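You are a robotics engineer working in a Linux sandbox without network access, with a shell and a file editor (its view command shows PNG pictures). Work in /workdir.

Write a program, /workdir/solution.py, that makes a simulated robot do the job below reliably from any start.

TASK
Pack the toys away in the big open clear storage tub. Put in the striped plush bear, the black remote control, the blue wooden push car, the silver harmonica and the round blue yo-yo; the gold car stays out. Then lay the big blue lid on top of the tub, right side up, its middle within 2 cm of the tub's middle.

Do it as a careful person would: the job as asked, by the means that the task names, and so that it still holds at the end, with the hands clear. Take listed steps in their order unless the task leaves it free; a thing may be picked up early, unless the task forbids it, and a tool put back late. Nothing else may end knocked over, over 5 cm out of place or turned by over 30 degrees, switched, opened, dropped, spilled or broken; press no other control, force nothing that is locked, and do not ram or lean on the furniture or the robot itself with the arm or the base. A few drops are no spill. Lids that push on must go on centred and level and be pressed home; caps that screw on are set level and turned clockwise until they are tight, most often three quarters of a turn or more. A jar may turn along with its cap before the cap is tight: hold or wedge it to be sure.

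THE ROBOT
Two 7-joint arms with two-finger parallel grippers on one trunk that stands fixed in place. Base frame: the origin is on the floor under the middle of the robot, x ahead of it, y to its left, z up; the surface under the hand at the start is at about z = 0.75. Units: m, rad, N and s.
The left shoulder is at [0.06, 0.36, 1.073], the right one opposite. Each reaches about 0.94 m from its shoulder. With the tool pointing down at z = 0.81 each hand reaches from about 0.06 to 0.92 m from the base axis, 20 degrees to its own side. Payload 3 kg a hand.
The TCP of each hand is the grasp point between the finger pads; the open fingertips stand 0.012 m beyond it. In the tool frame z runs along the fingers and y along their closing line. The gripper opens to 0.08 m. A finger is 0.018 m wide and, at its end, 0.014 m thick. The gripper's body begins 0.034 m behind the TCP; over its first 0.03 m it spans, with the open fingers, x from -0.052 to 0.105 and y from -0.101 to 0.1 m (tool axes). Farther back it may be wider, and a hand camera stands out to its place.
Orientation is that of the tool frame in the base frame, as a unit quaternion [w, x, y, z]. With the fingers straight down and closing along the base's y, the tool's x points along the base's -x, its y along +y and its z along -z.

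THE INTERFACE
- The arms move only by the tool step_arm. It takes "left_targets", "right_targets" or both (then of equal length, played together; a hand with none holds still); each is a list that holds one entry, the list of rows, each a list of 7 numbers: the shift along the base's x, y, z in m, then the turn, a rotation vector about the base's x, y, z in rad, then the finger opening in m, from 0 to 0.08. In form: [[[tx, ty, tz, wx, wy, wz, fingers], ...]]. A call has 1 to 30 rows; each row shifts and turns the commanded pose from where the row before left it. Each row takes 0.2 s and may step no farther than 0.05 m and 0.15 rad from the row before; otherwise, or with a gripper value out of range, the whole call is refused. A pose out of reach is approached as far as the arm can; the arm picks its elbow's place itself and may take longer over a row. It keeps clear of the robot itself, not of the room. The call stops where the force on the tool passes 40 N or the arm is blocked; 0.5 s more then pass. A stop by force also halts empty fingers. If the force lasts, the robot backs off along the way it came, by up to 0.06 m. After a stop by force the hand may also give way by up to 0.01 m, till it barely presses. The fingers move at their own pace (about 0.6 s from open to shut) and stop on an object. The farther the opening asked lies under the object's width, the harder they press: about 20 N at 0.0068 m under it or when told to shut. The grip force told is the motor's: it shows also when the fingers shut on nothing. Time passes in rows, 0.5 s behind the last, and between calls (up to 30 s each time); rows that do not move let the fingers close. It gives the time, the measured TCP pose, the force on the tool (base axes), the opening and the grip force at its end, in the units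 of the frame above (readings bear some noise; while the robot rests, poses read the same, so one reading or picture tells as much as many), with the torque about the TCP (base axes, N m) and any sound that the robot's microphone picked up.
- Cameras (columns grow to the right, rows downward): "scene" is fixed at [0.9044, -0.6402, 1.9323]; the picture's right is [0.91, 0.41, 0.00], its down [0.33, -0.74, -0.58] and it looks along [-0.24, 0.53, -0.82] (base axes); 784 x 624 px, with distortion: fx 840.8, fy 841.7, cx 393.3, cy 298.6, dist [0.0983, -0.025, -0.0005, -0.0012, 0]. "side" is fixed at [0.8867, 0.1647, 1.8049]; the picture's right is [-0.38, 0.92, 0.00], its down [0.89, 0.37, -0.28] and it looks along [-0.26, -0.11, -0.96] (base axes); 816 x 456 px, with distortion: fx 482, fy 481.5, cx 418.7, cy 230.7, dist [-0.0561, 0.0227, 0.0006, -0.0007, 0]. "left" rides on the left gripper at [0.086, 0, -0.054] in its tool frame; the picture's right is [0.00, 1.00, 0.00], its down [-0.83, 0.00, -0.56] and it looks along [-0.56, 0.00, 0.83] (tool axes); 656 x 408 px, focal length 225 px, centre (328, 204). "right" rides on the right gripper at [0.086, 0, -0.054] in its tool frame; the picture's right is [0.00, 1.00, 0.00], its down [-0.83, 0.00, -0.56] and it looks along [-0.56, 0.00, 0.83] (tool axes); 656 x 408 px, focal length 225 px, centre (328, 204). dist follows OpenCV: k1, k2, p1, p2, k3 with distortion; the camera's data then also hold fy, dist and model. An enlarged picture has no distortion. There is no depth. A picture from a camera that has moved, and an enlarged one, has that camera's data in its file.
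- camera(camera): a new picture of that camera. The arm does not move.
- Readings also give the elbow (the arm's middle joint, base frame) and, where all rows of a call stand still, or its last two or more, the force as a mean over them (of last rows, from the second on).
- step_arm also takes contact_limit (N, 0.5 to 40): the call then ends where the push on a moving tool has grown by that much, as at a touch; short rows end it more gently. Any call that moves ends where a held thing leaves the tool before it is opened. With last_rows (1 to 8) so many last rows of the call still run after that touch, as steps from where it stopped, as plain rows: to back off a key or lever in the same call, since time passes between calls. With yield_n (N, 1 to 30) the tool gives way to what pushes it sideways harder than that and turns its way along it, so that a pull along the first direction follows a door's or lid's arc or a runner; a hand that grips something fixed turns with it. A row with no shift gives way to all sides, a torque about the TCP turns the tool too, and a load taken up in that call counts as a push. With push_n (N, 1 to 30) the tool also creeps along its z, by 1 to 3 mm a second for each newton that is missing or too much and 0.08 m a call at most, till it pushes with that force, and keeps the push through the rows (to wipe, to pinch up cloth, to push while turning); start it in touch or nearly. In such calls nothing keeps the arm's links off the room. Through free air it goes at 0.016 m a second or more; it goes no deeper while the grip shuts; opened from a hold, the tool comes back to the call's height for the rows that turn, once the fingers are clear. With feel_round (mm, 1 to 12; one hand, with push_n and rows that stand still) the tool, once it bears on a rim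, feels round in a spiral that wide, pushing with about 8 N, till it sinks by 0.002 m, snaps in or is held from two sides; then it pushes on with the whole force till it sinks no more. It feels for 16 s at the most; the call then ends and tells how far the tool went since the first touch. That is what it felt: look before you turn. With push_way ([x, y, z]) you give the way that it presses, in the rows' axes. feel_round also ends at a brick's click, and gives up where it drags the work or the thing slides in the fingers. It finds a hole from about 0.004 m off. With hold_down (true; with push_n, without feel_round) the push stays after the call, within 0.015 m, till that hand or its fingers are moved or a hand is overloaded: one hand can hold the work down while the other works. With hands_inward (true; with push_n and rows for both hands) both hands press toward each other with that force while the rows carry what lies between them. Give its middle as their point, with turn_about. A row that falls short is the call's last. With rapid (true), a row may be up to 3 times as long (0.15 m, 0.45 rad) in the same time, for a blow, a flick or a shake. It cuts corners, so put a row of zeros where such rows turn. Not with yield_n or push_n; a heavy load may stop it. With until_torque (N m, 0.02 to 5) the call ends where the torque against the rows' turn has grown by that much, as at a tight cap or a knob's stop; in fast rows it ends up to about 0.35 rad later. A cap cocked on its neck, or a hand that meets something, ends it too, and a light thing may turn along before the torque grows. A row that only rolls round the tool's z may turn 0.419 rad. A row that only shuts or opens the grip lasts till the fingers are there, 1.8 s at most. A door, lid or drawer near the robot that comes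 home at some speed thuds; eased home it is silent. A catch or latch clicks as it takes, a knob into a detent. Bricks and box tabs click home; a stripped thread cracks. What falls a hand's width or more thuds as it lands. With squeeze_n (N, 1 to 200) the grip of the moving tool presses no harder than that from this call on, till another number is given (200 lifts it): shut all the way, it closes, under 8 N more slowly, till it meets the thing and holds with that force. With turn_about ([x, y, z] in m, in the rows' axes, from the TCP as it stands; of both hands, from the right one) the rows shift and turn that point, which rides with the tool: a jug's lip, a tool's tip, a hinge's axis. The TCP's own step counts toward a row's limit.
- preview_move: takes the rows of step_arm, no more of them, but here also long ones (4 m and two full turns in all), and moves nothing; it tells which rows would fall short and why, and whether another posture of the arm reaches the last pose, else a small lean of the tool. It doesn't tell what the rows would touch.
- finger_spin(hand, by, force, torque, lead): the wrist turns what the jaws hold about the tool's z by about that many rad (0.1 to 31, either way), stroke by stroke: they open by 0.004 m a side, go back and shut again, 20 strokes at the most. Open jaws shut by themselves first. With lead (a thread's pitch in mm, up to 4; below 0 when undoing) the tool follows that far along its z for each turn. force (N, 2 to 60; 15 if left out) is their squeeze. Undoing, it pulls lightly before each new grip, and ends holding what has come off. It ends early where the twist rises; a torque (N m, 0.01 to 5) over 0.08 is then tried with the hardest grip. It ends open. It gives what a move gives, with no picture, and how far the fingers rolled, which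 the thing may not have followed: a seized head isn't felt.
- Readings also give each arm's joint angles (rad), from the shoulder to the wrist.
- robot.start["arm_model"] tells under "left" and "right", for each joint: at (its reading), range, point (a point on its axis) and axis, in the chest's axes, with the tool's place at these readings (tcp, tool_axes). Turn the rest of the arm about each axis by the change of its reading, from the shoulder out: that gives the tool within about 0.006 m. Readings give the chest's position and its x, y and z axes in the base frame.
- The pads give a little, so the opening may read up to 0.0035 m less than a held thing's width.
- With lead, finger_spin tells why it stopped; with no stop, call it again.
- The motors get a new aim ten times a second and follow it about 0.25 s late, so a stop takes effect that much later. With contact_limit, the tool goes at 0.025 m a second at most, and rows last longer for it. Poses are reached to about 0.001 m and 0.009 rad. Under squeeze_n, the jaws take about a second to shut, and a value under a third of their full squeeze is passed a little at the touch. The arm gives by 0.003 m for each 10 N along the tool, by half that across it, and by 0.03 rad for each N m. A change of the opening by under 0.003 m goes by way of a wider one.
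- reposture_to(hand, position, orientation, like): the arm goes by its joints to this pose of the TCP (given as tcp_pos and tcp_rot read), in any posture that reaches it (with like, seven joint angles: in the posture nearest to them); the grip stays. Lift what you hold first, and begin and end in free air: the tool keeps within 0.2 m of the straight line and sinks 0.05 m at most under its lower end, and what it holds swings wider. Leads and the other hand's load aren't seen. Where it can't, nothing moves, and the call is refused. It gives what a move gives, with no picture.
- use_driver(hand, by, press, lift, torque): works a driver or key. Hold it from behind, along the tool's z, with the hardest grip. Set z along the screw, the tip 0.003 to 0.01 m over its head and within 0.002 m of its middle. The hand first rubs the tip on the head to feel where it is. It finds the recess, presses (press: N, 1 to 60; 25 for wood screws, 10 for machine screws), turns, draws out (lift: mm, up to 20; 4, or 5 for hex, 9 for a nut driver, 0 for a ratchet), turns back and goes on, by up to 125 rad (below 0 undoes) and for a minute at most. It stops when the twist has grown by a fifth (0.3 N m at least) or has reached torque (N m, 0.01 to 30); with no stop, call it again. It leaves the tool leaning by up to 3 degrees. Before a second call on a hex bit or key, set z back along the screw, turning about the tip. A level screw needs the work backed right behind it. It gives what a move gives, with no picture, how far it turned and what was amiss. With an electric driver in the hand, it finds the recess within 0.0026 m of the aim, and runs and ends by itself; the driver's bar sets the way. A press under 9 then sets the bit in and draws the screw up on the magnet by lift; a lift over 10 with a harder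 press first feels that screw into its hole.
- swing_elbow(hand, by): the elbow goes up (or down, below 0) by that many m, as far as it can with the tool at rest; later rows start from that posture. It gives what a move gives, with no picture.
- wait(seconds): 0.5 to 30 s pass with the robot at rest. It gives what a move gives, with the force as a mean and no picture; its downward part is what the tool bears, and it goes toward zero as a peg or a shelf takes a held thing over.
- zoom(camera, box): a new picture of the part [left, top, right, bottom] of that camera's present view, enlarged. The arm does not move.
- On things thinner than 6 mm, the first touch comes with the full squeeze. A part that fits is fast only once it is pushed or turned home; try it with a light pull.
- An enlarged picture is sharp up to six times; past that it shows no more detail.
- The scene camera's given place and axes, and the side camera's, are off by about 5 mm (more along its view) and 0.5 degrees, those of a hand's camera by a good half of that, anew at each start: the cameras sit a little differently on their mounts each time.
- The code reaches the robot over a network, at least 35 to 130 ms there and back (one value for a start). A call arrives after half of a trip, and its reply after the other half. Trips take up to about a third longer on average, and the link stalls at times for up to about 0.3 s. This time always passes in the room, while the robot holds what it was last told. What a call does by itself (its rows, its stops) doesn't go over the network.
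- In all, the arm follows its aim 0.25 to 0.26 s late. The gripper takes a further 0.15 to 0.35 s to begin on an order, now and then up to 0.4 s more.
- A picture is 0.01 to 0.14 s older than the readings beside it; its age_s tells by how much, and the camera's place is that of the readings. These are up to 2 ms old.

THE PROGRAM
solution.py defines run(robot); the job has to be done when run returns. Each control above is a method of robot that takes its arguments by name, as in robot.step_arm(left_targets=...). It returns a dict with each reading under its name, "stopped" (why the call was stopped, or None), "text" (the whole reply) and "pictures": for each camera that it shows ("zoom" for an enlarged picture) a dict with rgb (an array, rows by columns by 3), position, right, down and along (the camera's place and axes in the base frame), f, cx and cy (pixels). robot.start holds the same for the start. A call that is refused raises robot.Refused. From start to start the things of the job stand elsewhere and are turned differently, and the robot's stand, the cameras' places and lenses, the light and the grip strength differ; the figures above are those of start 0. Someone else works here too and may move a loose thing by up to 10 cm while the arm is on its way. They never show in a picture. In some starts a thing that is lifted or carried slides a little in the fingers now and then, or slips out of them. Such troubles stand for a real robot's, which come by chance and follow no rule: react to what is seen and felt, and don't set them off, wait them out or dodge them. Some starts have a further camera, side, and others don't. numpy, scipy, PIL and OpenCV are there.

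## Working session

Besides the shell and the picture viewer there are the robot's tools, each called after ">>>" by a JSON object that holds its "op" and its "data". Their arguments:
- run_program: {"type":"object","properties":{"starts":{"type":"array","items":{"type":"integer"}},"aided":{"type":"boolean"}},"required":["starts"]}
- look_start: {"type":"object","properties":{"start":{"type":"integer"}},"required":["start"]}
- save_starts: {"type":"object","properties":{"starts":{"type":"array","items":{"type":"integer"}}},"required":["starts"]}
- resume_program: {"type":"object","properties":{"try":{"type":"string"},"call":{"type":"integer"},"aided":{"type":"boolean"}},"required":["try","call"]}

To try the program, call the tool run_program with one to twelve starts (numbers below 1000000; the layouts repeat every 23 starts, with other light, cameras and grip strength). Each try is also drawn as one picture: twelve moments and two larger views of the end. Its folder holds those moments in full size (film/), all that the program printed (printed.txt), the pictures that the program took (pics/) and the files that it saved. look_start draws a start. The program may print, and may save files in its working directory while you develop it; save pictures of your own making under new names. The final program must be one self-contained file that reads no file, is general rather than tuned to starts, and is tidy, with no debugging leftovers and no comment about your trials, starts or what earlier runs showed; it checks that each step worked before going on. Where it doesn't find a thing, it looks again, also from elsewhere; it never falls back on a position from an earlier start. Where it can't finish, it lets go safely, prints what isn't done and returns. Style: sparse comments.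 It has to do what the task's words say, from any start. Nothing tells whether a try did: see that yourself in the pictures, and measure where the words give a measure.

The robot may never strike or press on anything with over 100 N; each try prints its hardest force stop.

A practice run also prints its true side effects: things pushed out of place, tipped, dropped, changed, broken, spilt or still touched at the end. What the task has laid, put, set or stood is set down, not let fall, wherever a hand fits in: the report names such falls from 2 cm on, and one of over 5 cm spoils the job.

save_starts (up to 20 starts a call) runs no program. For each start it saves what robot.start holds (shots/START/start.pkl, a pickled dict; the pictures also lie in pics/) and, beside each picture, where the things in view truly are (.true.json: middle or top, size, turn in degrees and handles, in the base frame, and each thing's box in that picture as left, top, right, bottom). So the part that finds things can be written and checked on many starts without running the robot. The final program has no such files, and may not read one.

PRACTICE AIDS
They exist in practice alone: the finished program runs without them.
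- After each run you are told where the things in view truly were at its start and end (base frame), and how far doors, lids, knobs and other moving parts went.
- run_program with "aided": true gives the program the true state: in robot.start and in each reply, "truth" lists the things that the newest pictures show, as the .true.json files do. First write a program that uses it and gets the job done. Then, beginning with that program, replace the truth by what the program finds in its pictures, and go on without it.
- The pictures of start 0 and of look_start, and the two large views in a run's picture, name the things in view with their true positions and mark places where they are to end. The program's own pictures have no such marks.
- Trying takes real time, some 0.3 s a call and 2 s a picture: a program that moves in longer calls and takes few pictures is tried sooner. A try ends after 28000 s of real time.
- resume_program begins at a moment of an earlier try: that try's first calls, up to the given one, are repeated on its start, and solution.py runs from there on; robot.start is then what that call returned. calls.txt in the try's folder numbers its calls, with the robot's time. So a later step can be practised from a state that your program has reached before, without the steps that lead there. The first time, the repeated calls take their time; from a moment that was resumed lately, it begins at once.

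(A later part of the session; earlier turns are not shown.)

```bash
cd /workdir && ls && cat dev/build.sh && wc -l src/*.py && cat src/g_job.py
```

```text
dev
pics
runs
shots
solution.py
src
start0
v
#!/bin/bash
cd /workdir; cat src/[a-z]_*.py > dev/sol.py; cat dev/sol.py "$@" > solution.py
  103 src/a_base.py
  217 src/b_models.py
  424 src/c_plan.py
  510 src/d_see.py
  133 src/e_arm.py
  268 src/f_world.py
  283 src/g_job.py
 1938 total


# ---------------------------------------------------------------- the job

class Job:
    def __init__(self, robot):
        self.arms = Arms(robot)
        self.world = World(robot, self.arms)
        self.item = self.grasp = None
        self.tried = []
        self.tries, self.misses, self.draws, self.drags, self.hauls, self.repacks = (Counter() for _ in range(6))
        self.unsighted = set()
        self.hauled = np.zeros(3)

    def undone(self):
        """The toys that are not in the tub below its rim, and the lid unless it lies level and centred on top."""
        world = self.world
        done = [toy for toy, thing in world.packed().items() if thing.top < TABLE + TUB_HEIGHT - 0.004 or self.repacks[toy] > 1]
        lid = world.things.get(LID)
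        if lid and gap(lid.pose, world.tub) < 0.011 and abs(lid.pose[2, 3] - TABLE - LID_SEAT) < 0.014 and lid.tilt < 6 * DEG:
            done.append(LID)
        return [item for item in (*TOYS, LID) if item not in done]

    def work(self):
        """Pack the toys in their order, leaving one for later only if it resists, then lay the lid on."""
        trouble = "it does not come right"
        for _ in range(90):
            try:
                self.world.refresh()
                undone = self.undone()
                if not undone:
                    return
                item = self.item = min(undone, key=lambda item: (item is LID, self.tries[item] // 8))
                self.tries[item] += 1
                if self.tries[item] > (20 if item is LID else 15):
                    break
                self.cover() if item is LID else self.pack(item)
            except Halt as halt:
                trouble = str(halt)
                self.recover()
        raise GiveUp(trouble)

    def recover(self):
        """Set down what is still held where it was taken from, and lift the hand."""
        if not self.grasp:
            return
        arms, side, home = self.arms, self.grasp.side, self.grasp.tool
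        with suppress(Halt):
            arms.park(OTHER[side])
            if arms.holds(side) and gap(arms.aim[side], home) > 0.012:
                self.carry(self.item, *arms.route(side, shift(z=0.06) @ home), stride=0.02)
        if arms.holds(side):
            arms.feel(side, at_height(arms.aim[side], home[2, 3]))
        self.let_go(self.grasp.opening)

    def let_go(self, opening):
        arms, side, self.grasp = self.arms, self.grasp.side, None
        arms.set_fingers(side, opening)
        here = arms.aim[side]
        arms.follow({side: [at_height(here, max(here[2, 3] + 0.03, TABLE + 0.15))]}, 0.015)

    def take(self, item, grasp):
        """Lower the hand round the thing, watching that it stays put, and grip it. Gives the grasp as made."""
        arms, world, side = self.arms, self.world, grasp.side
        self.tried.append(grasp.tool)
        self.misses[item] += 1
        for confirmed in (False, True):
            arms.reach(side, shift(z=0.1) @ grasp.tool)
            thing, seen = world.things[item], world.recheck(item, side)
            if seen.score < SEEN or gap(seen.pose, thing.pose) > 0.015:
                world.lose(item, thing.middle)
                raise Halt(f"the {item.name} is not where it was")
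            world.things[item] = seen
            if drift(thing, seen) > 0.02:
                raise Halt(f"the {item.name} lies otherwise")
            grasp = self.grasp = replace(grasp, tool=seen.pose @ np.linalg.inv(thing.pose) @ grasp.tool)
            arms.opening[side] = grasp.opening
            arms.go(side, shift(z=0.06) @ grasp.tool)
            if arms.feel(side, grasp.tool, 3.5) > grasp.grip.leeway:
                world.lose(item, seen.middle)
                raise Halt(f"the fingers do not get round the {item.name}")
            if confirmed:
                break
            late = world.recheck(item, side)
            if late.score > 0.35 and drift(seen, late) < 0.014:
                break
            self.let_go(grasp.opening)
        arms.ease(side)
        arms.set_fingers(side, 0.0, 10 if grasp.grip.risk else 200)
        world.lose(item, seen.middle)
        if not -(0.05 if item.soft else 0.009) < arms.width(side) - grasp.grip.width < 0.007:
            raise Halt(f"the {item.name} is not gripped")
        self.misses[item] = 0
        return grasp

    def pack(self, toy):
        world = self.world
        thing = world.things[toy]
        self.repacks[toy] += toy in world.packed()
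        others = world.obstacles(toy)
        options = grasps(toy, thing, others, self.tried)
        plan = plan_stow(toy, thing, options, Packer(world.tub, world.packed(toy)))
        draw = None
        if not plan or self.draws[toy] < 2 and (plan[0].cost > 3 or plan[1].cost > 0.045 or plan[1].fall > 0.018):
            draw = plan_draw(thing, options, others, world.tub)
        if draw and plan and np.linalg.norm(draw[1]) < 0.015:
            draw = None
        awkward = (draw or plan)[0].cost + 2 * self.misses[toy] ** 2 if draw or plan else np.inf
        if awkward > 8 and toy not in world.packed() and self.make_room(toy, awkward / 2):
            return
        if draw:
            grasp = self.take(toy, draw[0])
            if thing.shape.round and grasp.grip.x > 0.008:
                self.deepen(toy, grasp)
            self.draw(toy, grasp, *draw[1:])
        elif plan:
            self.stow(toy, thing.shape, self.take(toy, plan[0]), plan[1])
        else:
            world.lose(toy, thing.middle)
            raise Halt(f"there is no way to grip the {toy.name}")

    def make_room(self, toy, limit):
        """Slide the toy clear, or else the tub aside, if that costs less than the limit; tells whether it was done."""
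        world = self.world
        thing = world.things[toy]
        on_top = toy is not REMOTE or world.shows_key(thing)
        drag = plan_drag(toy, thing, world.obstacles(toy), world.tub, self.tried, on_top)
        if drag and drag[0].cost * 2 ** self.drags[toy] < limit:
            self.drag(toy, *drag, on_top)
            return True
        room = limit > 8 and self.hauls[toy] < 2 and plan_room(toy, thing, world.obstacles(toy, tub=False), world.tub, limit)
        if room:
            self.hauls[toy] += 1
            self.haul(*room)
        return bool(room)

    def carry(self, item, *waypoints, stride, escort=None):
        """Move what is held, noting where it is in case it slips. The escort is a route for the other hand."""
        side = self.grasp.side
        try:
            self.arms.go_both({side: waypoints, OTHER[side]: escort} if escort else {side: waypoints}, stride)
        finally:
            self.world.lose(item, (self.arms.pose(side) @ self.grasp.held)[:3, 3])

    def deepen(self, toy, grasp):
        """A round thing pinched short of its middle squirts out when lifted, so slide it in and grip it again."""
        arms, side = self.arms, grasp.side
        short = (grasp.tool - grasp.tool @ grasp.held)[:2, 3]
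        self.carry(toy, shift(*0.75 * short) @ grasp.tool, stride=0.006)
        arms.set_fingers(side, grasp.opening)
        arms.go(side, grasp.tool, stride=0.006)
        arms.set_fingers(side, 0.0, 20)
        if not arms.holds(side):
            raise Halt(f"the {toy.name} is not gripped")

    def draw(self, toy, grasp, move, lift):
        """Shift the toy to where it can be gripped better."""
        goal = shift(*move) @ grasp.tool
        self.carry(toy, shift(z=lift) @ grasp.tool, at_height(goal, grasp.tool[2, 3] + lift), stride=0.012)
        self.arms.feel(grasp.side, shift(z=-0.002) @ goal)
        self.let_go(grasp.opening)
        self.draws[toy] += 1

    def drag(self, toy, press, move, on_top):
        """Slide a toy clear with the shut fingertips, which bear lightly on its top or push its end."""
        arms, side = self.arms, press.side
        self.tried.append(press.tool)
        self.misses[toy] = 0
        self.drags[toy] += 1
        hover, over = shift(z=0.11) @ press.tool, shift(z=0.008) @ press.tool
        arms.reach(side, hover)
        self.grasp = press
        self.world.lose(toy, (press.tool @ press.held)[:3, 3] + move / 2)
        arms.set_fingers(side, 0.0, 10)
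        arms.go(side, at_height(over @ PORCH, hover[2, 3]), shift(z=0.04) @ over @ PORCH, stride=0.02)
        left = arms.feel(side, shift(z=-0.015 * on_top) @ press.tool, 2, via=[over @ PORCH, over])
        if on_top and 0.004 < left < 0.04:
            arms.follow({side: [shift(*move) @ arms.aim[side]]}, 0.004, push_n=4, push_way=[0, 0, -1])
        elif not on_top and left < 0.004:
            arms.feel(side, shift(*move + 0.01 * unit(move)) @ press.tool, 5)
        arms.back_off(side, PORCH)
        self.let_go(0.0)

    def haul(self, pinch, move):
        """Slide the tub by its rim, and see how far it went."""
        arms, world, side = self.arms, self.world, pinch.side
        before = world.tub
        arms.reach(side, shift(z=0.12) @ pinch.tool)
        if not world.track_tub([world.shoot(side)]) or gap(before, world.tub) > 0.008:
            raise Halt("the tub is not where it was")
        arms.opening[side] = pinch.opening
        arms.go(side, shift(z=0.035) @ pinch.tool)
        if arms.feel(side, pinch.tool, 3.5) < pinch.grip.leeway:
            arms.set_fingers(side, 0.0, 10)
            arms.feel(side, shift(*move) @ arms.aim[side], 12)
        self.grasp = pinch
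        self.let_go(pinch.opening)
        world.inspect()
        self.hauled += (world.tub - before)[:3, 3]

    def put_tub_back(self):
        while np.linalg.norm(self.hauled) > 0.015 and self.hauls[LID] < 3:
            self.hauls[LID] += 1
            pinch = plan_haul(self.world.tub, self.world.obstacles(None, tub=False), -self.hauled)
            if pinch:
                self.haul(pinch, -self.hauled)

    def doubt_tub(self, item):
        """What is held can hide the tub, so put it down for a proper look, but only once."""
        if item not in self.unsighted:
            self.unsighted.add(item)
            raise Halt("the tub is not where it was")

    def stow(self, toy, shape, grasp, stow):
        arms, world, side = self.arms, self.world, grasp.side
        high = TABLE + 0.14 + grasp.grip.z
        self.carry(toy, at_height(grasp.tool, high), at_height(stow.tool, high), stride=0.03)
        for margin in (0.0, 0.004, 0.008):
            held = Sighting(shape, arms.pose(side) @ grasp.held)
            if not world.track_tub([world.shoot(side)], [held]):
                self.doubt_tub(toy)
            stow = Packer(world.tub, world.packed(), margin).best(toy, shape, grasp)
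            if not stow:
                break
            self.carry(toy, at_height(stow.tool, high - 0.01), stride=0.02)
            left = arms.feel(side, shift(z=-0.001) @ stow.tool)
            if not arms.holds(side):
                raise Halt(f"the {toy.name} slipped")
            if left < 0.009 + 2 * margin:
                self.let_go(release_opening(toy, grasp.grip))
                world.put(toy, Sighting(shape, stow.rest))
                return
            self.carry(toy, at_height(arms.aim[side], high), stride=0.02)
        raise Halt(f"there is no room for the {toy.name}")

    def cover(self):
        arms, world = self.arms, self.world
        self.put_tub_back()
        lying = world.things[LID].pose
        grasp, seat = plan_lid(lying, world.tub, world.obstacles(LID), self.tried)
        side, other = grasp.side, OTHER[grasp.side]
        arms.park(other)
        arms.unwind(other)
        grasp = self.take(LID, grasp)
        held = sagging(grasp.held)
        level = on_table(*lying[:2, 3], yaw_of(lying)) @ np.linalg.inv(held)
        over = shift(z=0.045) @ world.tub @ seat @ np.linalg.inv(held)
        x, y = world.tub[:2, 3] + (-0.03, 0.29 * SIDES[other])
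        watch = looking_from(x, y, 0.33, SIDES[side] * 80 * DEG, 52 * DEG)
        self.carry(LID, at_height(grasp.tool, TRAVEL), at_height(level, TRAVEL), over, stride=0.02, escort=[watch])
        # The other hand's camera shows how the lid really hangs.
        for above in (0.03, 0.018, -0.003):
            view, tool = world.shoot(other), arms.pose(side)
            lid = fit_held_lid(view, tool, held)
            if lid.score < SEEN:
                raise Halt("the lid is not in the hand")
            if above < 0.03:
                world.track_tub([view], [lid])
            elif not world.find_tub([view], [lid]):
                self.doubt_tub(LID)
            held = np.linalg.inv(tool) @ lid.pose
            goal = shift(z=above) @ world.tub @ seat @ np.linalg.inv(held)
            if above > 0:
                self.carry(LID, goal, stride=0.009)
        if arms.feel(side, goal, 3) > 0.018:
            raise Halt("the lid does not go down on the tub")
        self.let_go(0.03)
        world.put(LID, Sighting(LID_SHAPE, world.tub @ seat))
        world.track_tub([world.shoot(other)])


def run(robot):
    job = Job(robot)
    try:
        job.work()
    except (GiveUp, robot.Refused) as trouble:
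        job.recover()
        print(f"Stopped, because {trouble}. Not in place:", ", ".join(item.name for item in job.undone()))
    if np.linalg.norm(job.hauled) > 0.04:
        print("The tub is not back in its place.")
    for side in SIDES:
        with suppress(Halt):
            job.arms.park(side)
```

```bash
cd /workdir && cat dev/e25.py dev/e26.py dev/aid2.py dev/truthpose.py dev/brief.sh
```

```text
_pack = Job.pack
SAB = Counter()
def tubgap(tub, th):
    P = apply(th.pose, th.shape.skin)
    return (squircle_norm(tub, P[:, :2]) - 0.0995 - TUB_TAPER * (P[:, 2] - TABLE)).min()
def no_tub(w, toy):
    r = w.clutter
    for i, t in w.things.items():
        if i is not toy and not w.in_tub(t.middle): r = r.with_thing(t)
    return r
def put_at(j, toy, g, pose, drop=0.0):
    g = j.take(toy, g); goal = shift(z=drop) @ pose @ np.linalg.inv(g.held); high = TABLE + 0.14 + g.grip.z
    j.carry(toy, at_height(g.tool, high), at_height(goal, high), shift(z=.04) @ goal, stride=0.03)
    j.arms.feel(g.side, goal); j.let_go(g.opening)
def carrier(opts, pose, near):
    for g in opts:
        tool = pose @ np.linalg.inv(g.held)
        if reachable(g.side, tool, .006) and reachable(g.side, shift(z=.15) @ tool, .003) and near.overlap(apply(tool, hand_skin(g.opening))) < 0 and near.overlap(forearm_skin(g.side, tool)) < -SAG: return g
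def by_tub(j, toy, opts, rng):
    w = j.world; sh = w.things[toy].shape; rest = no_tub(w, toy).grown(.004); others = w.obstacles(toy); near = others.grown(.008)
    for _ in range(60):
        a = yaw_of(w.tub) + rng.integers(4) * np.pi / 2; n = np.array([np.cos(a), np.sin(a), 0]); t = np.cross(UP, n) * rng.choice([-1, 1])
        want = rng.uniform(.001, .012)
        pose = shift(*(.11 * n + rng.uniform(-.03, .03) * t)) @ on_table(*w.tub[:2, 3], a + np.pi / 2 + rng.integers(2) * np.pi + rng.normal() * .08)
        while tubgap(w.tub, Sighting(sh, pose)) < want: pose = shift(*.001 * n) @ pose
        back = .16 * t + .085 * n if toy.soft else .125 * n
        if toy.soft: pose = shift(*pose[:3, 3] + .004 * n) @ turn(z=np.arctan2(back[1], back[0]) + rng.integers(2) * np.pi)
        if max(rest.overlap(apply(shift(*f * back) @ pose, sh.sole)) for f in (0, .33, .66, 1)) > 0.0005: continue
        g = carrier(opts, shift(*back) @ pose, near)
        if not g: continue
        for p in presses(toy, Sighting(sh, pose), others, w.tub, [], True)[:40]:
            tool = shift(*back) @ p.tool
            if p.cost < 10 and reachable(p.side, tool, .004) and (apply(p.tool, (0, 0, .004)) - pose[:3, 3]) @ unit(-back) < toy.lead and near.overlap(apply(tool, hand_skin(0.0))) < 0 and near.overlap(forearm_skin(p.side, tool)) < -SAG and near.hurdle(apply(tool, hand_skin(0.0)), -back) < .001:
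                log('TEST by tub', toy.name, pose[:2, 3], 'gap', want)
                put_at(j, toy, g, shift(*back) @ pose)
                j.drag(toy, replace(p, tool=tool), -back, True); j.tried.clear()
                w.lose(toy, w.tub[:3, 3] + .08 * n + (0, 0, .15) if rng.random() < .5 else pose[:3, 3] + .07 * n)
                return True
def on_clutter(j, toy, opts, rng):
    w = j.world; sh = w.things[toy].shape; near = w.obstacles(toy).grown(.004)
    names = [n for n in ('clear pencil case', 'gold toy car', 'white battery tray', 'blue tub lid') if n in TRUTH]
    rng.shuffle(names)
    for name in names:
        c = np.array(TRUTH[name]['centre']); r = {'clear pencil case': (.03, .07), 'gold toy car': (.05, .09), 'white battery tray': (.03, .07), 'blue tub lid': (.1, .14)}[name]
        for _ in range(80):
            a = rng.uniform(0, 2 * np.pi); p = c[:2] + rng.uniform(*r) * np.array([np.cos(a), np.sin(a)])
            if name == 'clear pencil case': p = c[:2] + (-rng.uniform(.035, .07), rng.uniform(-.09, .09))
            if p[0] < .36: continue
            for drop in (.025, .04, .055):
                pose = on_table(*p, rng.uniform(0, 2 * np.pi))
                g = near.overlap(apply(shift(z=drop) @ pose, sh.sole)) < .02 and carrier(opts, shift(z=drop + .015) @ pose, near)
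                if g:
                    log('TEST on', name, toy.name, p, drop); put_at(j, toy, g, pose, drop); j.tried.clear(); return True
def pack(j, toy):
    w = j.world
    if SAB[toy] < 2 and toy not in w.packed():
        rng = np.random.default_rng(int(abs(j.arms.robot.start['right_tcp_pos'][0]) * 1e4) + int(j.arms.robot.start['pictures']['left']['rgb'][:20].sum()) + TOYS.index(toy) + 7 * SAB[toy])
        opts = [g for g in grasps(toy, w.things[toy], w.obstacles(toy), []) if not g.grip.risk and g.cost < 4.5][:40]
        if opts:
            SAB[toy] += 1
            if MODE(j, toy, opts, rng):
                SAB[toy] = 2; j.tries[toy] = j.draws[toy] = 0
                log('TESTED', toy.name); return
    _pack(j, toy)
Job.pack = pack
def state():
    return [(n[-8:], TRUTH[n]['centre']) for n in ('clear storage tub', 'clear pencil case', 'clear pencil case lid', 'gold toy car', 'white battery tray') if n in TRUTH]
_undone = Job.undone
Job.undone = lambda j: [i for i in _undone(j) if i is not LID]
WATCH[-2:-2] = ['clear pencil case', 'clear pencil case lid', 'white battery tray']


_clear = clearings
def tumble(j, rng):
    w = j.world; th = w.things[REMOTE]; o = w.obstacles(REMOTE); near = o.grown(.012)
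    key = apply(th.pose, next(q.skin for q in th.shape.parts if q.colour == 'orange')).mean(0)
    s = -np.sign(th.pose[:3, 1] @ (key - th.middle)) or 1
    for g in [g for g in grasps(REMOTE, th, o, []) if not g.grip.risk and g.cost < 6][:60]:
        for (move, c), dz in product(_clear(th, o, w.tub)[:40], (.05, .06, .07, .08)):
            pose = shift(*move) @ shift(z=dz) @ th.pose @ turn(x=s * 58 * DEG); tool = pose @ np.linalg.inv(g.held)
            if reachable(g.side, tool, .01) and reachable(g.side, shift(z=.1) @ tool, .01) and near.overlap(apply(tool, hand_skin(.05))) < -.002 and near.overlap(forearm_skin(g.side, tool)) < -.025:
                g = j.take(REMOTE, g)
                j.carry(REMOTE, at_height(g.tool, TABLE + .18), at_height(tool, TABLE + .18), tool, stride=.02)
                j.let_go(.06); j.arms.go(g.side, at_height(tool, TABLE + .24), at_height(g.tool, TABLE + .24)); j.tried.clear(); return log('TEST tumbled')
def work(j):
    global clearings
    w = j.world; rng = np.random.default_rng(0)
    for n in range(3):
        try:
            w.refresh()
            if w.things[REMOTE].shape is not REMOTE.shapes[2]: tumble(j, rng)
            w.refresh(); th = w.things[REMOTE]; [w.shows_key(replace(th, shape=q)) for q in (REMOTE.shapes if n == 0 else [th.shape])]
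            clearings = lambda *a: [m for m in _clear(*a) if np.linalg.norm(m[0]) > .08]
            d = plan_drag(REMOTE, th, w.obstacles(REMOTE), w.tub, [], False); clearings = _clear
            if d:
                t0 = dict(TRUTH['black remote control']); j.drag(REMOTE, *d, False); w.refresh(); t1 = TRUTH['black remote control']
                log('TEST shove off', np.subtract(t1['centre'], t0['centre']) - d[1], 'turn', wrap(yaw_of(w.things[REMOTE].pose) - yaw_of(th.pose), np.pi) / DEG, 'tilt', t0.get('tilt'), t1.get('tilt'))
        except Halt: j.recover()
Job.work = work


import pickle, time, traceback
np.set_printoptions(precision=3, suppress=True, linewidth=200)
NAMES[LID] = 'blue tub lid'
def fmt(x):
    if isinstance(x, (float, np.floating)): return '%.3f' % x
    if isinstance(x, tuple): return '(' + ' '.join(map(fmt, x)) + ')'
    return str(x)
LOG = []
def log(*a): LOG.append('[%d/%d] ' % (Spy.n, len(SHOTS)) + ' '.join(map(fmt, a)))
TRUTH, SHOTS = {}, []
WATCH = [*NAMES.values(), 'clear storage tub', 'gold toy car']
class Spy:
    n = 0
    def __init__(s, r): s.r = r; s.start = r.start; s.Refused = r.Refused; s.note(r.start)
    def note(s, o):
        for t in o.get('truth') or ():
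            old = TRUTH.get(t['name'])
            if old and t['name'] in WATCH and 'left_width' in o:
                d = np.subtract(t['centre'], old['centre'])
                if np.linalg.norm(d) > 0.004 and (o['left_gripper_force'] < 3 and o['right_gripper_force'] < 3 or t['name'] in WATCH[-2:]): log('   t %.0f %s moved' % (o['clock'], t['name']), d, 'tilt', t.get('tilt'))
            TRUTH[t['name']] = t
        if o.get('stopped') and 'as much as was asked' not in o['stopped']: log('   STOP', o['stopped'][:160])
        return o
    def __getattr__(s, k):
        def f(**a):
            Spy.n += 1
            try: o = s.note(getattr(s.r, k)(**a))
            except s.Refused as e: log('   REFUSED', k, str(e)[:200]); raise
            if k == 'reposture_to': log('   reposture', a['hand'], np.array(a['like']), np.array(o[a['hand'] + '_joint angles']))
            return o
        return f
def terr(item, th):
    t = TRUTH.get(NAMES[item])
    if not t: return ''
    h = {BEAR: 0.03, CAR: 0.0353}.get(item, th.shape.height / 2) if th.shape is item.shapes[0] else th.shape.height / 2
    e = (apply(th.pose, [0, 0, h]) - t['centre']) * 1000
    dy = wrap(yaw_of(th.pose) - yaw_of(true_pose(t)), th.shape.period * DEG or 1e-6) / DEG
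    return '%s%s e%s y%.0f t%.0f/%s s%.2f' % (item.name.split()[-1][:4], item.shapes.index(th.shape) or '', e.round().astype(int), dy, th.tilt / DEG, t.get('tilt'), th.score)
def tuberr(w):
    t = TRUTH.get('clear storage tub')
    return t and 'tub e%s y%.0f' % (((w.tub[:2, 3] - t['centre'][:2]) * 1000).round().astype(int), wrap(yaw_of(w.tub) / DEG - t['yaw'], 90))
def hook(cls, name, after=None, before=None):
    f = getattr(cls, name) if cls else globals()[name]
    def g(*a, **k):
        before and before(*a, **k)
        r = f(*a, **k)
        after and after(r, *a, **k)
        return r
    setattr(cls, name, g) if cls else globals().__setitem__(name, g)
def shot(v, w, side):
    tag = '/'.join(f.name for f in traceback.extract_stack()[-7:-2] if f.name != 'g')
    p = dict(rgb=cv2.imencode('.png', v.rgb)[1], f=v.f, cx=v.centre[0] + .5, cy=v.centre[1] + .5, position=v.given[:3, 3], right=v.given[:3, 0], down=v.given[:3, 1], along=v.given[:3, 2])
    SHOTS.append(dict(tag=tag, side=side, pic=p, truth=dict(TRUTH), mounts=w.mounts, tub=w.tub, things={i.name: (i.shapes.index(t.shape), t.pose) for i, t in w.things.items()}, lost={i.name: p for i, p in w.lost.items()}, last={k: x for k, x in w.arms.reading.items() if k not in ('pictures', 'truth', 'text')}))
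hook(World, 'shoot', shot)
hook(World, 'survey', lambda r, w: log('survey', tuberr(w), *[terr(i, t) for i, t in w.things.items()]))
hook(World, 'inspect', lambda r, w: log('inspect', tuberr(w), *[terr(i, t) for i, t in w.things.items() if w.in_tub(t.middle)]))
hook(World, 'find', lambda r, w, i, v: len(v) < 4 and log('find', terr(i, w.things[i]) if r else 'FAILED'))
hook(World, 'recheck', lambda r, w, i, s: log('  recheck', terr(i, r), 'drift', drift(w.things[i], r)))
hook(World, 'track_tub', lambda r, w, v, h=(): (h or not r) and log('  track', r, tuberr(w)))
hook(Job, 'take', lambda r, j, i, g: log('  width', j.arms.width(g.side)), lambda j, i, g: log('TAKE', i.name, g.side, 'cost', g.cost, 'grip', (g.grip.x, g.grip.angle, g.grip.risk), 'lean', (lean_and_yaw(g.side, g.tool)[0][:2] / DEG).round()))
hook(Job, 'draw', None, lambda j, t, g, m, l: log('  DRAW', m, l))
hook(Job, 'drag', None, lambda j, t, g, m, top: log('DRAG', top, t.name, g.side, 'cost', g.cost, 'x', g.grip.x, 'at', g.tool[:3, 3], 'lean', (lean_and_yaw(g.side, g.tool)[0][:2] / DEG).round(), m))
hook(Job, 'stow', None, lambda j, t, sh, g, s: log('  stow fall', s.fall, 'cost', s.cost, 'rest', s.rest[2, 3] - TABLE))
hook(Arms, 'feel', lambda r, *a, **k: r > 0.003 and log('  feel left', r))
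hook(Halt, '__init__', lambda r, h, m: log('HALT', m[:100]))
hook(None, 'fit_held_lid', lambda r, *a: log('  held', terr(LID, r)))
def keyval(r, w, th):
    d = SHOTS[-1]; p = dict(d['pic']); p['rgb'] = cv2.imdecode(p['rgb'], 1); v = View(d['side'], p, .08, w.mounts[d['side']])
    key = apply(th.pose, next(q.skin for q in th.shape.parts if q.colour == 'orange')); k = TRUTH.get('orange forward key'); t = TRUTH['black remote control']
    log('TEST key', r, 'val', float(np.mean(sample(v.paints['orange'], v.project(key)[None]))), 'shape', REMOTE.shapes.index(th.shape), 'tilt', t.get('tilt'), 'key err', k and np.subtract(k['centre'], key.mean(0)))
hook(World, 'shows_key', keyval)
hook(Job, 'haul', lambda r, j, p, m: log('TEST hauled', j.hauled, 'yaw', yaw_of(j.world.tub) / DEG), lambda j, p, m: log('TEST HAUL', p.side, p.tool[:3, 3], m, 'yaw', yaw_of(j.world.tub) / DEG))
hook(Job, 'let_go', None, lambda j, o: j.grasp.grip.z == TUB_HEIGHT and log('TEST rim', j.arms.width(j.grasp.side), j.arms.reading[j.grasp.side + '_contact_force']))
_run = run
def run(robot):
    t = time.process_time()
    try: _run(Spy(robot))
    finally:
        pickle.dump(SHOTS, open('shots.pkl', 'wb')); log('cpu', time.process_time() - t)
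        open('log.txt', 'w').write('\n'.join(LOG) + '\n')


NAMES = {BEAR: 'striped plush bear', REMOTE: 'black remote control', CAR: 'blue wooden push car', HARMONICA: 'harmonica', YOYO: 'yo-yo'}
def true_pose(t):
    c = np.array(t['centre'])
    if 'corners' in t:
        C = np.array(t['corners']); ant = C[np.argmax(np.linalg.norm(C - c, axis=1))] - c
        yaw = np.arctan2(ant[1], ant[0]) - np.arctan2(np.sqrt(max(0, 0.039**2 - (ant[2] + 0.001)**2)), 0.076) + np.pi
        return on_table(c[0], c[1], yaw, c[2] - 0.78)
    h = {'blue wooden push car': 0.0353}.get(t['name'], t['size'][2] / 2)
    return on_table(c[0], c[1], t['yaw'] * DEG, c[2] - h - TABLE)
#!/bin/bash
# brief.sh RUN : notable events of each try
for d in /workdir/runs/$1_start*; do echo "== ${d##*_} $(cat $d/printed.txt 2>/dev/null | tr -d '\n' | cut -c1-200)"
python - $d <<'P'
import sys,re
for l in open(sys.argv[1]+'/log.txt'):
    l=re.sub(' +',' ',l.strip()); show=False
    if re.search('HALT|FAILED|REFUSED|DRAW|DRAG|TEST|track False',l): show=True
    if 'STOP' in l and 'left the tool' not in l: show=True
    m=re.search(r'moved \[(.*)\]',l)
    if m:
        d=[abs(float(x)) for x in m[1].split()]; show=max(d)>.02 or 'gold' in l or ('tub moved' in l and max(d)>.007)
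    m=re.search(r'feel left (\S+)',l)
    if m: show=float(m[1])>.0075
    m=re.search(r'TAKE.*cost (\S+)',l)
    if m: show=float(m[1])>7
    if 'survey' in l and not re.match(r'\[2[0-5]/12',l): show=True
    if show: print('  ',re.sub(r'stopped in row (\d+) \(\w+ hand\): ',r'row \1 ',l)[:110])
P
done
```

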